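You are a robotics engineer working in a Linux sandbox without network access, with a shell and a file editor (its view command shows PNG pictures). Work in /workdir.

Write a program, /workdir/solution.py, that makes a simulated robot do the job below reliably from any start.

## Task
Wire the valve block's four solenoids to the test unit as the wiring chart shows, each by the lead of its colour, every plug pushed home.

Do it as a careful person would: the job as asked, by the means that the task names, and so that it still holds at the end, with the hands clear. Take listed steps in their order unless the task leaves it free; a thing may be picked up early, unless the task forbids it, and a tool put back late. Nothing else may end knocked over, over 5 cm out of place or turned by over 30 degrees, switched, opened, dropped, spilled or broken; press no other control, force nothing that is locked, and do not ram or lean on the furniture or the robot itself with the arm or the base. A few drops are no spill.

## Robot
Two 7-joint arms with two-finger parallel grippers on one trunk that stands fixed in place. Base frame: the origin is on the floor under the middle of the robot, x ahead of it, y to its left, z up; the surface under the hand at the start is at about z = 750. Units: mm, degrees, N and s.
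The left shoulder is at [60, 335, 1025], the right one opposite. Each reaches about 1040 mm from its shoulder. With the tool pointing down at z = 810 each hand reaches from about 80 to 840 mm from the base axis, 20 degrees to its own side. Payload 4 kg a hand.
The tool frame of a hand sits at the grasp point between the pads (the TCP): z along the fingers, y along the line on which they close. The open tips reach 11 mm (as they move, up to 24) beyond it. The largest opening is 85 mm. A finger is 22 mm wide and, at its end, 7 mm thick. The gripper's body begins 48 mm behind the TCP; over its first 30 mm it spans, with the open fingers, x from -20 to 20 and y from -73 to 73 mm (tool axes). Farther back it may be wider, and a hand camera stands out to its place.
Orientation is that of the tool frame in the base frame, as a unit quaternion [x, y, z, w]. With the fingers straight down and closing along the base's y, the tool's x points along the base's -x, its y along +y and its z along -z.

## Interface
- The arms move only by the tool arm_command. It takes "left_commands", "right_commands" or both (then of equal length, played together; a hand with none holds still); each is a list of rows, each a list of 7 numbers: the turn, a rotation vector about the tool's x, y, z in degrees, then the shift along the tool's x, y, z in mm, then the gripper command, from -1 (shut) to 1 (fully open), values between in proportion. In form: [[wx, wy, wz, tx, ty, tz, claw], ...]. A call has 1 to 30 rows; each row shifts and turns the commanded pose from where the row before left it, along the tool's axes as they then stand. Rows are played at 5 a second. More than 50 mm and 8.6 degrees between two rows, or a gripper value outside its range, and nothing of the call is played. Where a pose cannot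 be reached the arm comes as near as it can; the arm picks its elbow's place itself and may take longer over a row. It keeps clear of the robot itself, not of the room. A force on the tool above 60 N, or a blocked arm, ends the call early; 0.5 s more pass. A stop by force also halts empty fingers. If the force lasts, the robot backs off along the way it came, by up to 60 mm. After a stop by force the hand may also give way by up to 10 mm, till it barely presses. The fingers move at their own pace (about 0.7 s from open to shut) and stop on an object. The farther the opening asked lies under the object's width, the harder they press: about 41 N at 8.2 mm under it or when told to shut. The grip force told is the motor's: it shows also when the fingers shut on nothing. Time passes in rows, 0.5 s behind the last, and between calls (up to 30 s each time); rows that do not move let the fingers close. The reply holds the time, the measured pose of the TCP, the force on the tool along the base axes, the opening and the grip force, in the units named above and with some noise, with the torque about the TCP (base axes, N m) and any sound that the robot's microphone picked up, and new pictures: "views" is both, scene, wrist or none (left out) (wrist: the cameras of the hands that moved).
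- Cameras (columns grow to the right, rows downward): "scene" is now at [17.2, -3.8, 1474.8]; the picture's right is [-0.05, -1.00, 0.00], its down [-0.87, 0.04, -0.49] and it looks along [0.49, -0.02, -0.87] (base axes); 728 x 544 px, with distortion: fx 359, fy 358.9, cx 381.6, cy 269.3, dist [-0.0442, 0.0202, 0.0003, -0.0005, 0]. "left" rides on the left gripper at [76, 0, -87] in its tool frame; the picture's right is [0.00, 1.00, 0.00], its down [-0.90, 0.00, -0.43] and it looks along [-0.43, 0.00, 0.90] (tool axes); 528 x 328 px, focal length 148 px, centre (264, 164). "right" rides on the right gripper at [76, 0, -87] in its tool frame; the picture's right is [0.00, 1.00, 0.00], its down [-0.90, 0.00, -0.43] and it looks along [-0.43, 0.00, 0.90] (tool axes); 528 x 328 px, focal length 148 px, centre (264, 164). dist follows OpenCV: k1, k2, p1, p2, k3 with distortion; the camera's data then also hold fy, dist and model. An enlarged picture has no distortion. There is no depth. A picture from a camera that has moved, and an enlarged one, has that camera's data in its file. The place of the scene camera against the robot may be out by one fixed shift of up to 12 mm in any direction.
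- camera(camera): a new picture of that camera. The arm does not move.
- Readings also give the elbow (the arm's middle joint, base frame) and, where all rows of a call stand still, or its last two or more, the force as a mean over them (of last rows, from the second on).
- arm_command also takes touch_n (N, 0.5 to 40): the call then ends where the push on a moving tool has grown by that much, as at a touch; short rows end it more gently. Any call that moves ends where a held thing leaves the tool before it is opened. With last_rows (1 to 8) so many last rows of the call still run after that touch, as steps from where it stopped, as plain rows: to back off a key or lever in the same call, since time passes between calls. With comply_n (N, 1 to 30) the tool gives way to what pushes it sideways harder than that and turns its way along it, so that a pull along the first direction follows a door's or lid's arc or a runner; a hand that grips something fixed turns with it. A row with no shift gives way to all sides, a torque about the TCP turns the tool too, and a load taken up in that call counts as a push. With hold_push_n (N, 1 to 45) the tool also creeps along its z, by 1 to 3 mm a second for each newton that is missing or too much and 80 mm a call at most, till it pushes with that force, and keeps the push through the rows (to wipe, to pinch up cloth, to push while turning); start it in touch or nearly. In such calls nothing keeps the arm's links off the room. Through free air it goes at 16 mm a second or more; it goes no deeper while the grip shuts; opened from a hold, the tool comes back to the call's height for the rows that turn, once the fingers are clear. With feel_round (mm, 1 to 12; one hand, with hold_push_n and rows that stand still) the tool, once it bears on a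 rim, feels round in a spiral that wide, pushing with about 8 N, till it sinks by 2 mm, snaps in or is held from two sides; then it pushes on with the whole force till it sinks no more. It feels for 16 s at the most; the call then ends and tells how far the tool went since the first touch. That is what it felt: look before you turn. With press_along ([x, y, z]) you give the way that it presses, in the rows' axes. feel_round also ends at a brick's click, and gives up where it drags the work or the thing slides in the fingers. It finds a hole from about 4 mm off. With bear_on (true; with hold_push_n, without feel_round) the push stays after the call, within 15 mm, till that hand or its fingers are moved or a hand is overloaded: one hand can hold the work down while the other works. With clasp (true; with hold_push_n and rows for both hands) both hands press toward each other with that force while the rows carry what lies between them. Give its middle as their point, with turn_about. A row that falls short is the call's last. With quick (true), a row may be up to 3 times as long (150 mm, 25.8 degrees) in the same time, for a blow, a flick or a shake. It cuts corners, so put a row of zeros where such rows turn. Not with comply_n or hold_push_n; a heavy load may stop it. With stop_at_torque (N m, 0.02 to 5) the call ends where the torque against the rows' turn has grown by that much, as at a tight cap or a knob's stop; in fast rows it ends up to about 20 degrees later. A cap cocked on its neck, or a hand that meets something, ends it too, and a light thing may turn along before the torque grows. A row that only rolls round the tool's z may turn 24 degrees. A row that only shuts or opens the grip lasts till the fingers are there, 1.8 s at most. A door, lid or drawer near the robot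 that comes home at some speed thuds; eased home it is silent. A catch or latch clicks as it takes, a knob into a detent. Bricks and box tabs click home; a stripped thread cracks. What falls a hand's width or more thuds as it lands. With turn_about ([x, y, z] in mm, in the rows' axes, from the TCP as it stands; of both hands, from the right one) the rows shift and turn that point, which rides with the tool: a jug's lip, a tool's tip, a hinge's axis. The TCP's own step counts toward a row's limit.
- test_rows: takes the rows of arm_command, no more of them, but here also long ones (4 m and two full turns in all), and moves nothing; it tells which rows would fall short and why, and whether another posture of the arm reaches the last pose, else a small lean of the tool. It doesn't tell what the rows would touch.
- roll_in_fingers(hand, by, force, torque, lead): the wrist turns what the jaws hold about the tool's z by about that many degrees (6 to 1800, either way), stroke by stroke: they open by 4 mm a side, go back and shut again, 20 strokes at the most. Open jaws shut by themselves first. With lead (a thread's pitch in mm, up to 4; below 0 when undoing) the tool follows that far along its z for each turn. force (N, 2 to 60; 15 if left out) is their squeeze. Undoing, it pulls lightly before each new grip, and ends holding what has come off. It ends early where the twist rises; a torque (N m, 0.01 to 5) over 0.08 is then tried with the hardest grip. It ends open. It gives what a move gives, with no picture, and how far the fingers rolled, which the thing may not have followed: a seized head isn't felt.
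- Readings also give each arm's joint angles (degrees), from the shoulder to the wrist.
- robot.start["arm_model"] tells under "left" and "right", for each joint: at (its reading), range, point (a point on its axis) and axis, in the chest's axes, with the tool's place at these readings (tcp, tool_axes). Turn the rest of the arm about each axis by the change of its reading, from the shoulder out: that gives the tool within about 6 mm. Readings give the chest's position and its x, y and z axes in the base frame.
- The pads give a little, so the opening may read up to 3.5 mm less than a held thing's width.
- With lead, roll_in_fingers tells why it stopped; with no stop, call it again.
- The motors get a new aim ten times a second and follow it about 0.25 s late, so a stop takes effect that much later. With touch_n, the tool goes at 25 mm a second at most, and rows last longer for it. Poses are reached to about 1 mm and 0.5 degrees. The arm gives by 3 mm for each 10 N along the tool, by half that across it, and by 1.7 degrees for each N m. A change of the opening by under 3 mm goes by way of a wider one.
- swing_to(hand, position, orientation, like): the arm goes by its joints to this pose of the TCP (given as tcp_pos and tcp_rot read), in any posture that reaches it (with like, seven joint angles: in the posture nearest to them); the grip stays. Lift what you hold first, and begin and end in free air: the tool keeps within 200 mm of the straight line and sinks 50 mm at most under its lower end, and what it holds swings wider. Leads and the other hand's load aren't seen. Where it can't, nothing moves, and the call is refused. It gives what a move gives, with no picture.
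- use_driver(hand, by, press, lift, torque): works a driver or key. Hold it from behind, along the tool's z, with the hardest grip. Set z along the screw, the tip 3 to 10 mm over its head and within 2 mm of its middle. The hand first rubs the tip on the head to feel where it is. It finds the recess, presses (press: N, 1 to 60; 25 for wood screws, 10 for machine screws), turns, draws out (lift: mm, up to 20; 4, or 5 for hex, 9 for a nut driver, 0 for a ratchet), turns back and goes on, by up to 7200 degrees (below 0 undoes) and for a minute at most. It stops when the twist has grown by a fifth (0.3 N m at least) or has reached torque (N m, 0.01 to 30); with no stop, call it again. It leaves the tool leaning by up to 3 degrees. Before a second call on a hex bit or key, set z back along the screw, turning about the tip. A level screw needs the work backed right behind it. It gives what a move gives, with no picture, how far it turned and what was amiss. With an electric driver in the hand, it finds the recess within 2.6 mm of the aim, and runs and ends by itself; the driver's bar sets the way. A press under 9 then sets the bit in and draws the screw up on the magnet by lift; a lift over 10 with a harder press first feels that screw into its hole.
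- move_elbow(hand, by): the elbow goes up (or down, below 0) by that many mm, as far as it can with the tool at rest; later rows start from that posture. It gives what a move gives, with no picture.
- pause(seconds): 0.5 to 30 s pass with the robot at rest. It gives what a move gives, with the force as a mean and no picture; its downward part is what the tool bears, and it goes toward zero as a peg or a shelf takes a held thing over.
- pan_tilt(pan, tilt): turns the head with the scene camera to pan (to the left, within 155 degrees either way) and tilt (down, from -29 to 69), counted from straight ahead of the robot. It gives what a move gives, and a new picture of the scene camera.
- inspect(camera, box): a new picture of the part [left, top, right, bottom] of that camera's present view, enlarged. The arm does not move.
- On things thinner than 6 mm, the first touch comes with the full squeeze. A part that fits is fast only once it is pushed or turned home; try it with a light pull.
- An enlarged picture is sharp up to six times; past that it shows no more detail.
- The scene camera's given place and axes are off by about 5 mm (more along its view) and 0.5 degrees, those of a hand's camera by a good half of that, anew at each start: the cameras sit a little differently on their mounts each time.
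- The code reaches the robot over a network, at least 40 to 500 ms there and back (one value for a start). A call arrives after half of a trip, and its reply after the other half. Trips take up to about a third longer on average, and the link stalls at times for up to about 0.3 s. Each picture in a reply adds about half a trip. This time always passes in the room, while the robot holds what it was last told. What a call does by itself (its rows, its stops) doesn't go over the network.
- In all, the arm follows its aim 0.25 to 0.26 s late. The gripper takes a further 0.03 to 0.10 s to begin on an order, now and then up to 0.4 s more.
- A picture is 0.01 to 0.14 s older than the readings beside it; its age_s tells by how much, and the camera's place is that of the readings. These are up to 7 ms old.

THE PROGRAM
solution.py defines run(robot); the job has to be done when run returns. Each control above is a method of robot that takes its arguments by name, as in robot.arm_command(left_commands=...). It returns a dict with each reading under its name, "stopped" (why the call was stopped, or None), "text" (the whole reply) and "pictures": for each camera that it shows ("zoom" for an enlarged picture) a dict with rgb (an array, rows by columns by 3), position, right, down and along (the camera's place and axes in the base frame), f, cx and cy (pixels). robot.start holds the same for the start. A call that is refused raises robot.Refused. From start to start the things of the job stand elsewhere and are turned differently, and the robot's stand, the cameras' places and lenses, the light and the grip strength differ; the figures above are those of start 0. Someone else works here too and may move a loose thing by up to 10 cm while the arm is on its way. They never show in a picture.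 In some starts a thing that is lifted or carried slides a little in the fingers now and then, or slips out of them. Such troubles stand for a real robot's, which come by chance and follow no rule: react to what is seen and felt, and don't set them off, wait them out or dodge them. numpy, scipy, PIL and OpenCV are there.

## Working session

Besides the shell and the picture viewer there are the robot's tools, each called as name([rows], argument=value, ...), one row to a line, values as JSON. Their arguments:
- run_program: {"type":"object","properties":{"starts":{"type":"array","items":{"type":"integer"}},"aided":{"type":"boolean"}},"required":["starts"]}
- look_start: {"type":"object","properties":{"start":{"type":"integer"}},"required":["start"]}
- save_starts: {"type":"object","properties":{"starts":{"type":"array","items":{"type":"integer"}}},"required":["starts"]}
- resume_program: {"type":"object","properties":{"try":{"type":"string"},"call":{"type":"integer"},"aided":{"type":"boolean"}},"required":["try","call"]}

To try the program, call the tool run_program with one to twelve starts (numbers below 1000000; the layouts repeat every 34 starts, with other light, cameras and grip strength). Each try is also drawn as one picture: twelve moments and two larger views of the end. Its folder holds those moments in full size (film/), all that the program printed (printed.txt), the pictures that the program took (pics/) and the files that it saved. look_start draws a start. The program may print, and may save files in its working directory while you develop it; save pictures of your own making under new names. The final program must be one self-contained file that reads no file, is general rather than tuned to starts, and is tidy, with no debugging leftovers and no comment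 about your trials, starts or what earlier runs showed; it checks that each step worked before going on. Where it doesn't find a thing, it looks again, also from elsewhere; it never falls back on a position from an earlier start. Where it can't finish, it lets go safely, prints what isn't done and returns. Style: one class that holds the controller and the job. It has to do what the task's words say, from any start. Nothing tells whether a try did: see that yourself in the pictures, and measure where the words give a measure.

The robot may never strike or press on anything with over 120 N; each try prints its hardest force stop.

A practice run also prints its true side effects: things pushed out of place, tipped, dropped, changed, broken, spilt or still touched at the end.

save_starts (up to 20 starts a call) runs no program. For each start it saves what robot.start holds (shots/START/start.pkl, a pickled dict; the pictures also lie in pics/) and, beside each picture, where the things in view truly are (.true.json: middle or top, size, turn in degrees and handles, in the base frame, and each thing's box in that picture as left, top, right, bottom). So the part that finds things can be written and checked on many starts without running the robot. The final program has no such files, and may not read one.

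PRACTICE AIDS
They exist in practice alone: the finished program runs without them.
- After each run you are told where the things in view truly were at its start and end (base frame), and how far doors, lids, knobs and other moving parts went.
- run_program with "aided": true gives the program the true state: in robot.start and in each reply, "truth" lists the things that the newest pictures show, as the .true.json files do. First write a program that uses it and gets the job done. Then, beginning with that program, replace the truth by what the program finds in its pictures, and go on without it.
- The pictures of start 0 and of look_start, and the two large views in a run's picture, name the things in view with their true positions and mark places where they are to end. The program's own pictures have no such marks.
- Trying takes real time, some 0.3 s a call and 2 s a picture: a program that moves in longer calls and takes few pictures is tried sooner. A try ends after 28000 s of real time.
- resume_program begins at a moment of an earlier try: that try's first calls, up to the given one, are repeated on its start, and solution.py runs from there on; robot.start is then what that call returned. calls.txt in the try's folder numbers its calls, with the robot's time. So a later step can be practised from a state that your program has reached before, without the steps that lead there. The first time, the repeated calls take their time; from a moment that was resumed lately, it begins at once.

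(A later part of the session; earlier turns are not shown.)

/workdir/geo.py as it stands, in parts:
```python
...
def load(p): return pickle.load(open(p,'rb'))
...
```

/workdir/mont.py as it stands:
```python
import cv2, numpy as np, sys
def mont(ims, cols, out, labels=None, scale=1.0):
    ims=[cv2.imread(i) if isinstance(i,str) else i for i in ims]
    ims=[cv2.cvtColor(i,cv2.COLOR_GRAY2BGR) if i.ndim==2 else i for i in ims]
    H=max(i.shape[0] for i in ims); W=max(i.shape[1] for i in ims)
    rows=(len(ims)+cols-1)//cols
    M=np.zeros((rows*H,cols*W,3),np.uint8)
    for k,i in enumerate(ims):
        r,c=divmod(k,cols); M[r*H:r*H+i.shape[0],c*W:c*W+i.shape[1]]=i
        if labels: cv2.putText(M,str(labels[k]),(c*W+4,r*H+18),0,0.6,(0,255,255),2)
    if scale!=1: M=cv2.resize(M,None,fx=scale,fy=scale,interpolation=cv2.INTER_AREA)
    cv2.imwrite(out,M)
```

View /workdir/v/e1.png

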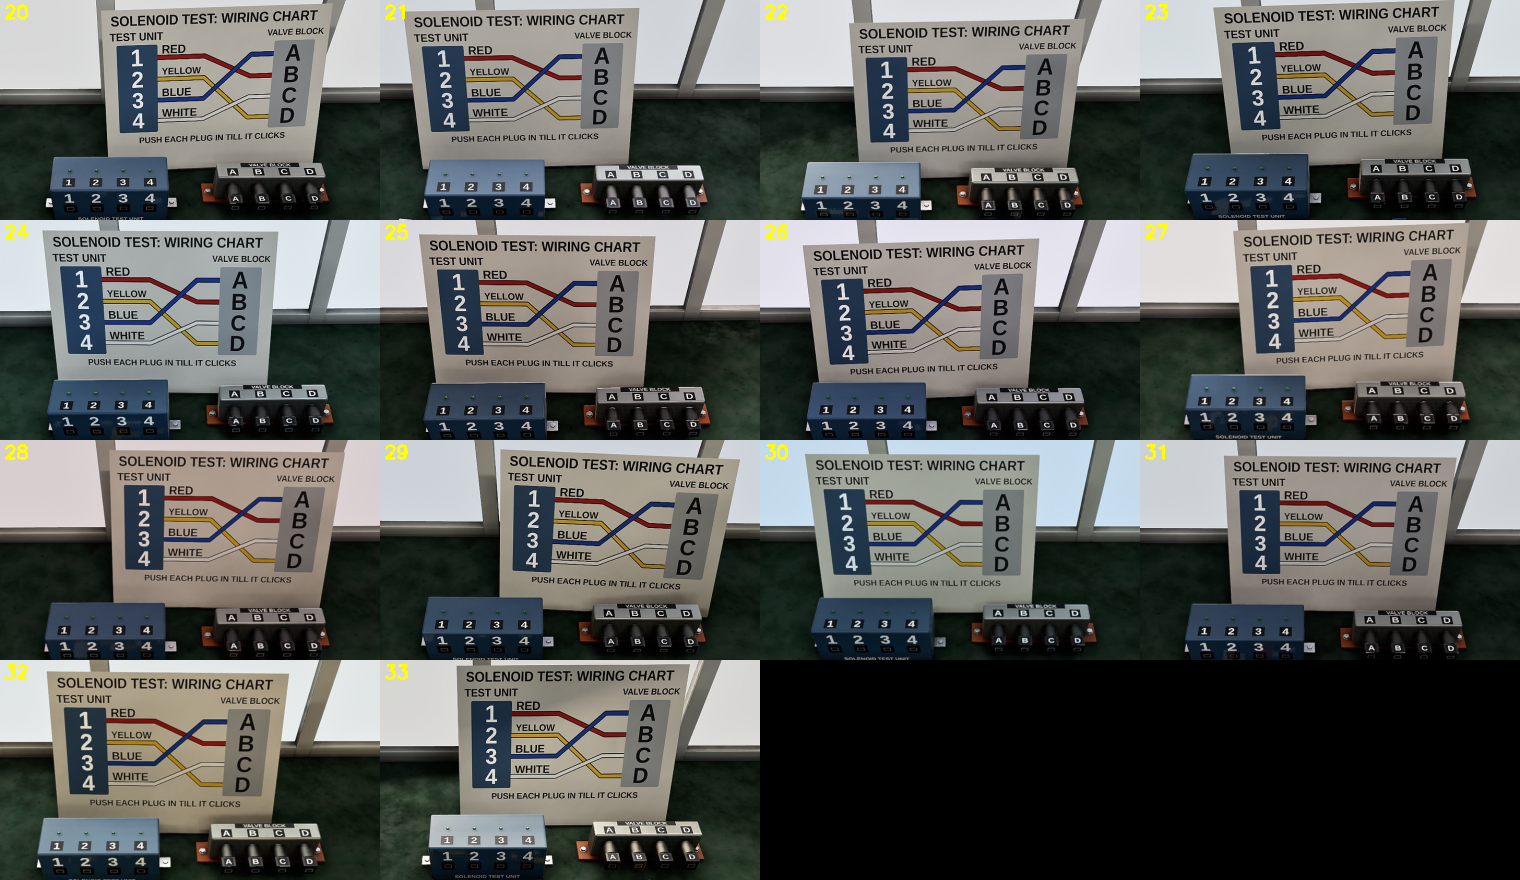

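```bash
cd /workdir; cat > t_odd.py <<'E'
import glob,json,cv2,numpy as np
from mont import mont
ims=[];lab=[]
for D,pat in (('runs/026_start20',15),('runs/026_start21',1)):
    fs=sorted(glob.glob(D+'/pics/*_zoom.json')); C=[json.load(open(f)) for f in fs]
    sc=[c['position'][2]>1400 for c in C]
    L=[l.split() for l in open(D+'/calls.txt')]; t=np.array([float(l[1]) for l in L]); d=np.diff(t,prepend=0)
    idx=[i for i,l in enumerate(L) if l[3]=='inspect']
    for k in range(16,len(fs)-2):
        if not sc[k] and sc[k-1] and sc[k+1]:
            v=[round(float(d[i]),1) for i in range(idx[k]+1,idx[k+1]) if L[i][3]=='arm_command']
            if len(v)==pat and (pat==1 or v[-4]>3.5):
                print(D,t[idx[k]],v,C[k]['position'])
                side=0 if C[k]['position'][1]>-80 else 1
                for j in (k-2+side,k,k+1+side):
                    ims.append(cv2.resize(cv2.imread(fs[j][:-4]+'png'),(520,390),interpolation=cv2.INTER_AREA)); lab.append(D[-2:]+' '+fs[j][-13:-10])
mont(ims,3,'v/b.png',lab)
E
python t_odd.py; cmp main.py solution.py && cmp solution.py runs/027_start33/solution.py && cmp solution.py runs/026_start20/solution.py && echo same
```

```text
runs/026_start20 273.9 [1.5, 1.0, 4.4, 0.9, 1.1, 1.6, 1.0, 1.1, 0.9, 1.1, 1.0, 3.8, 1.0, 1.2, 2.2] [510.8, -394.1, 993.5]
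runs/026_start21 475.1 [2.5] [417.5, -262.7, 994.8]
same
```

View /workdir/v/b.png

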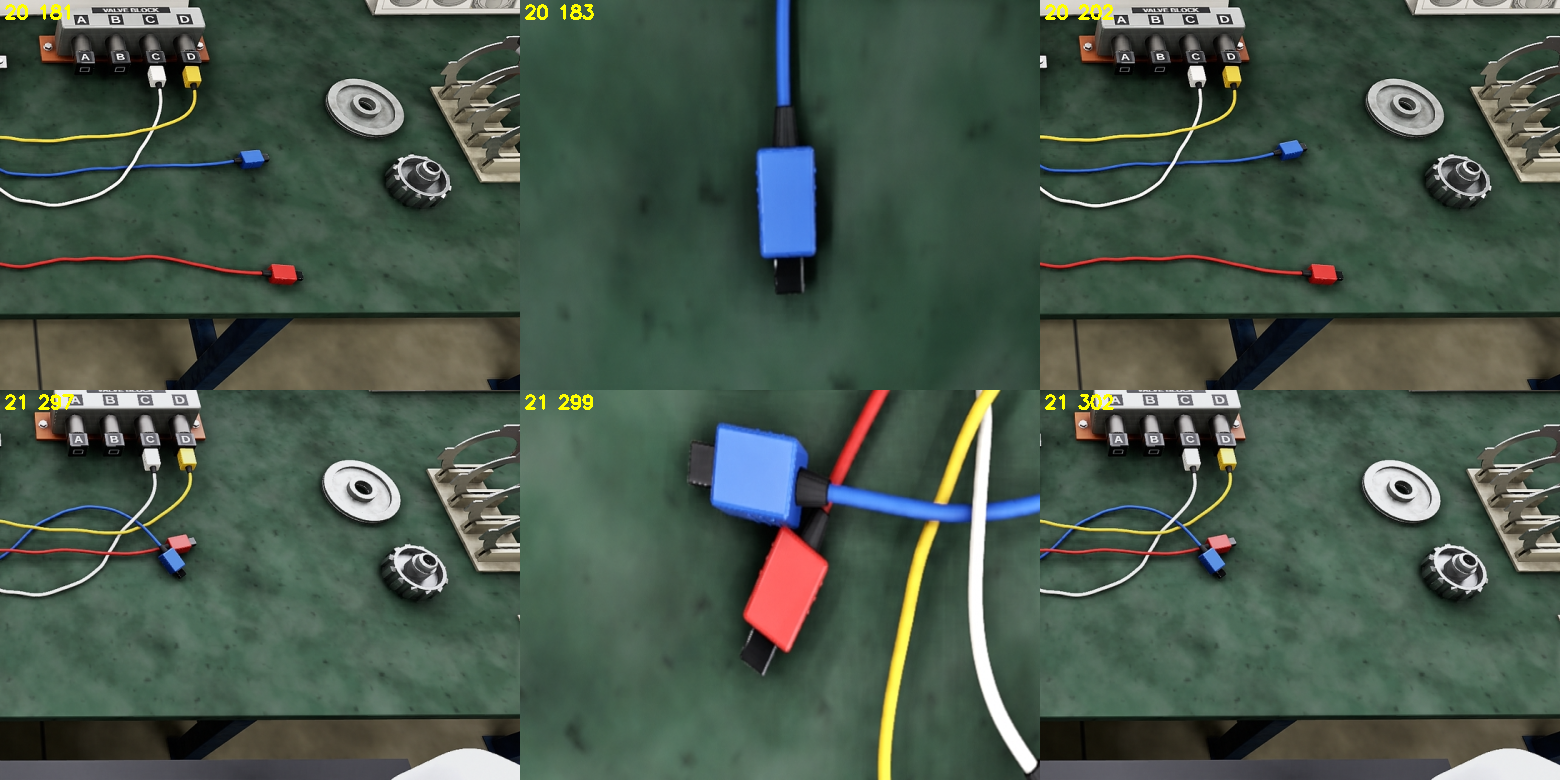

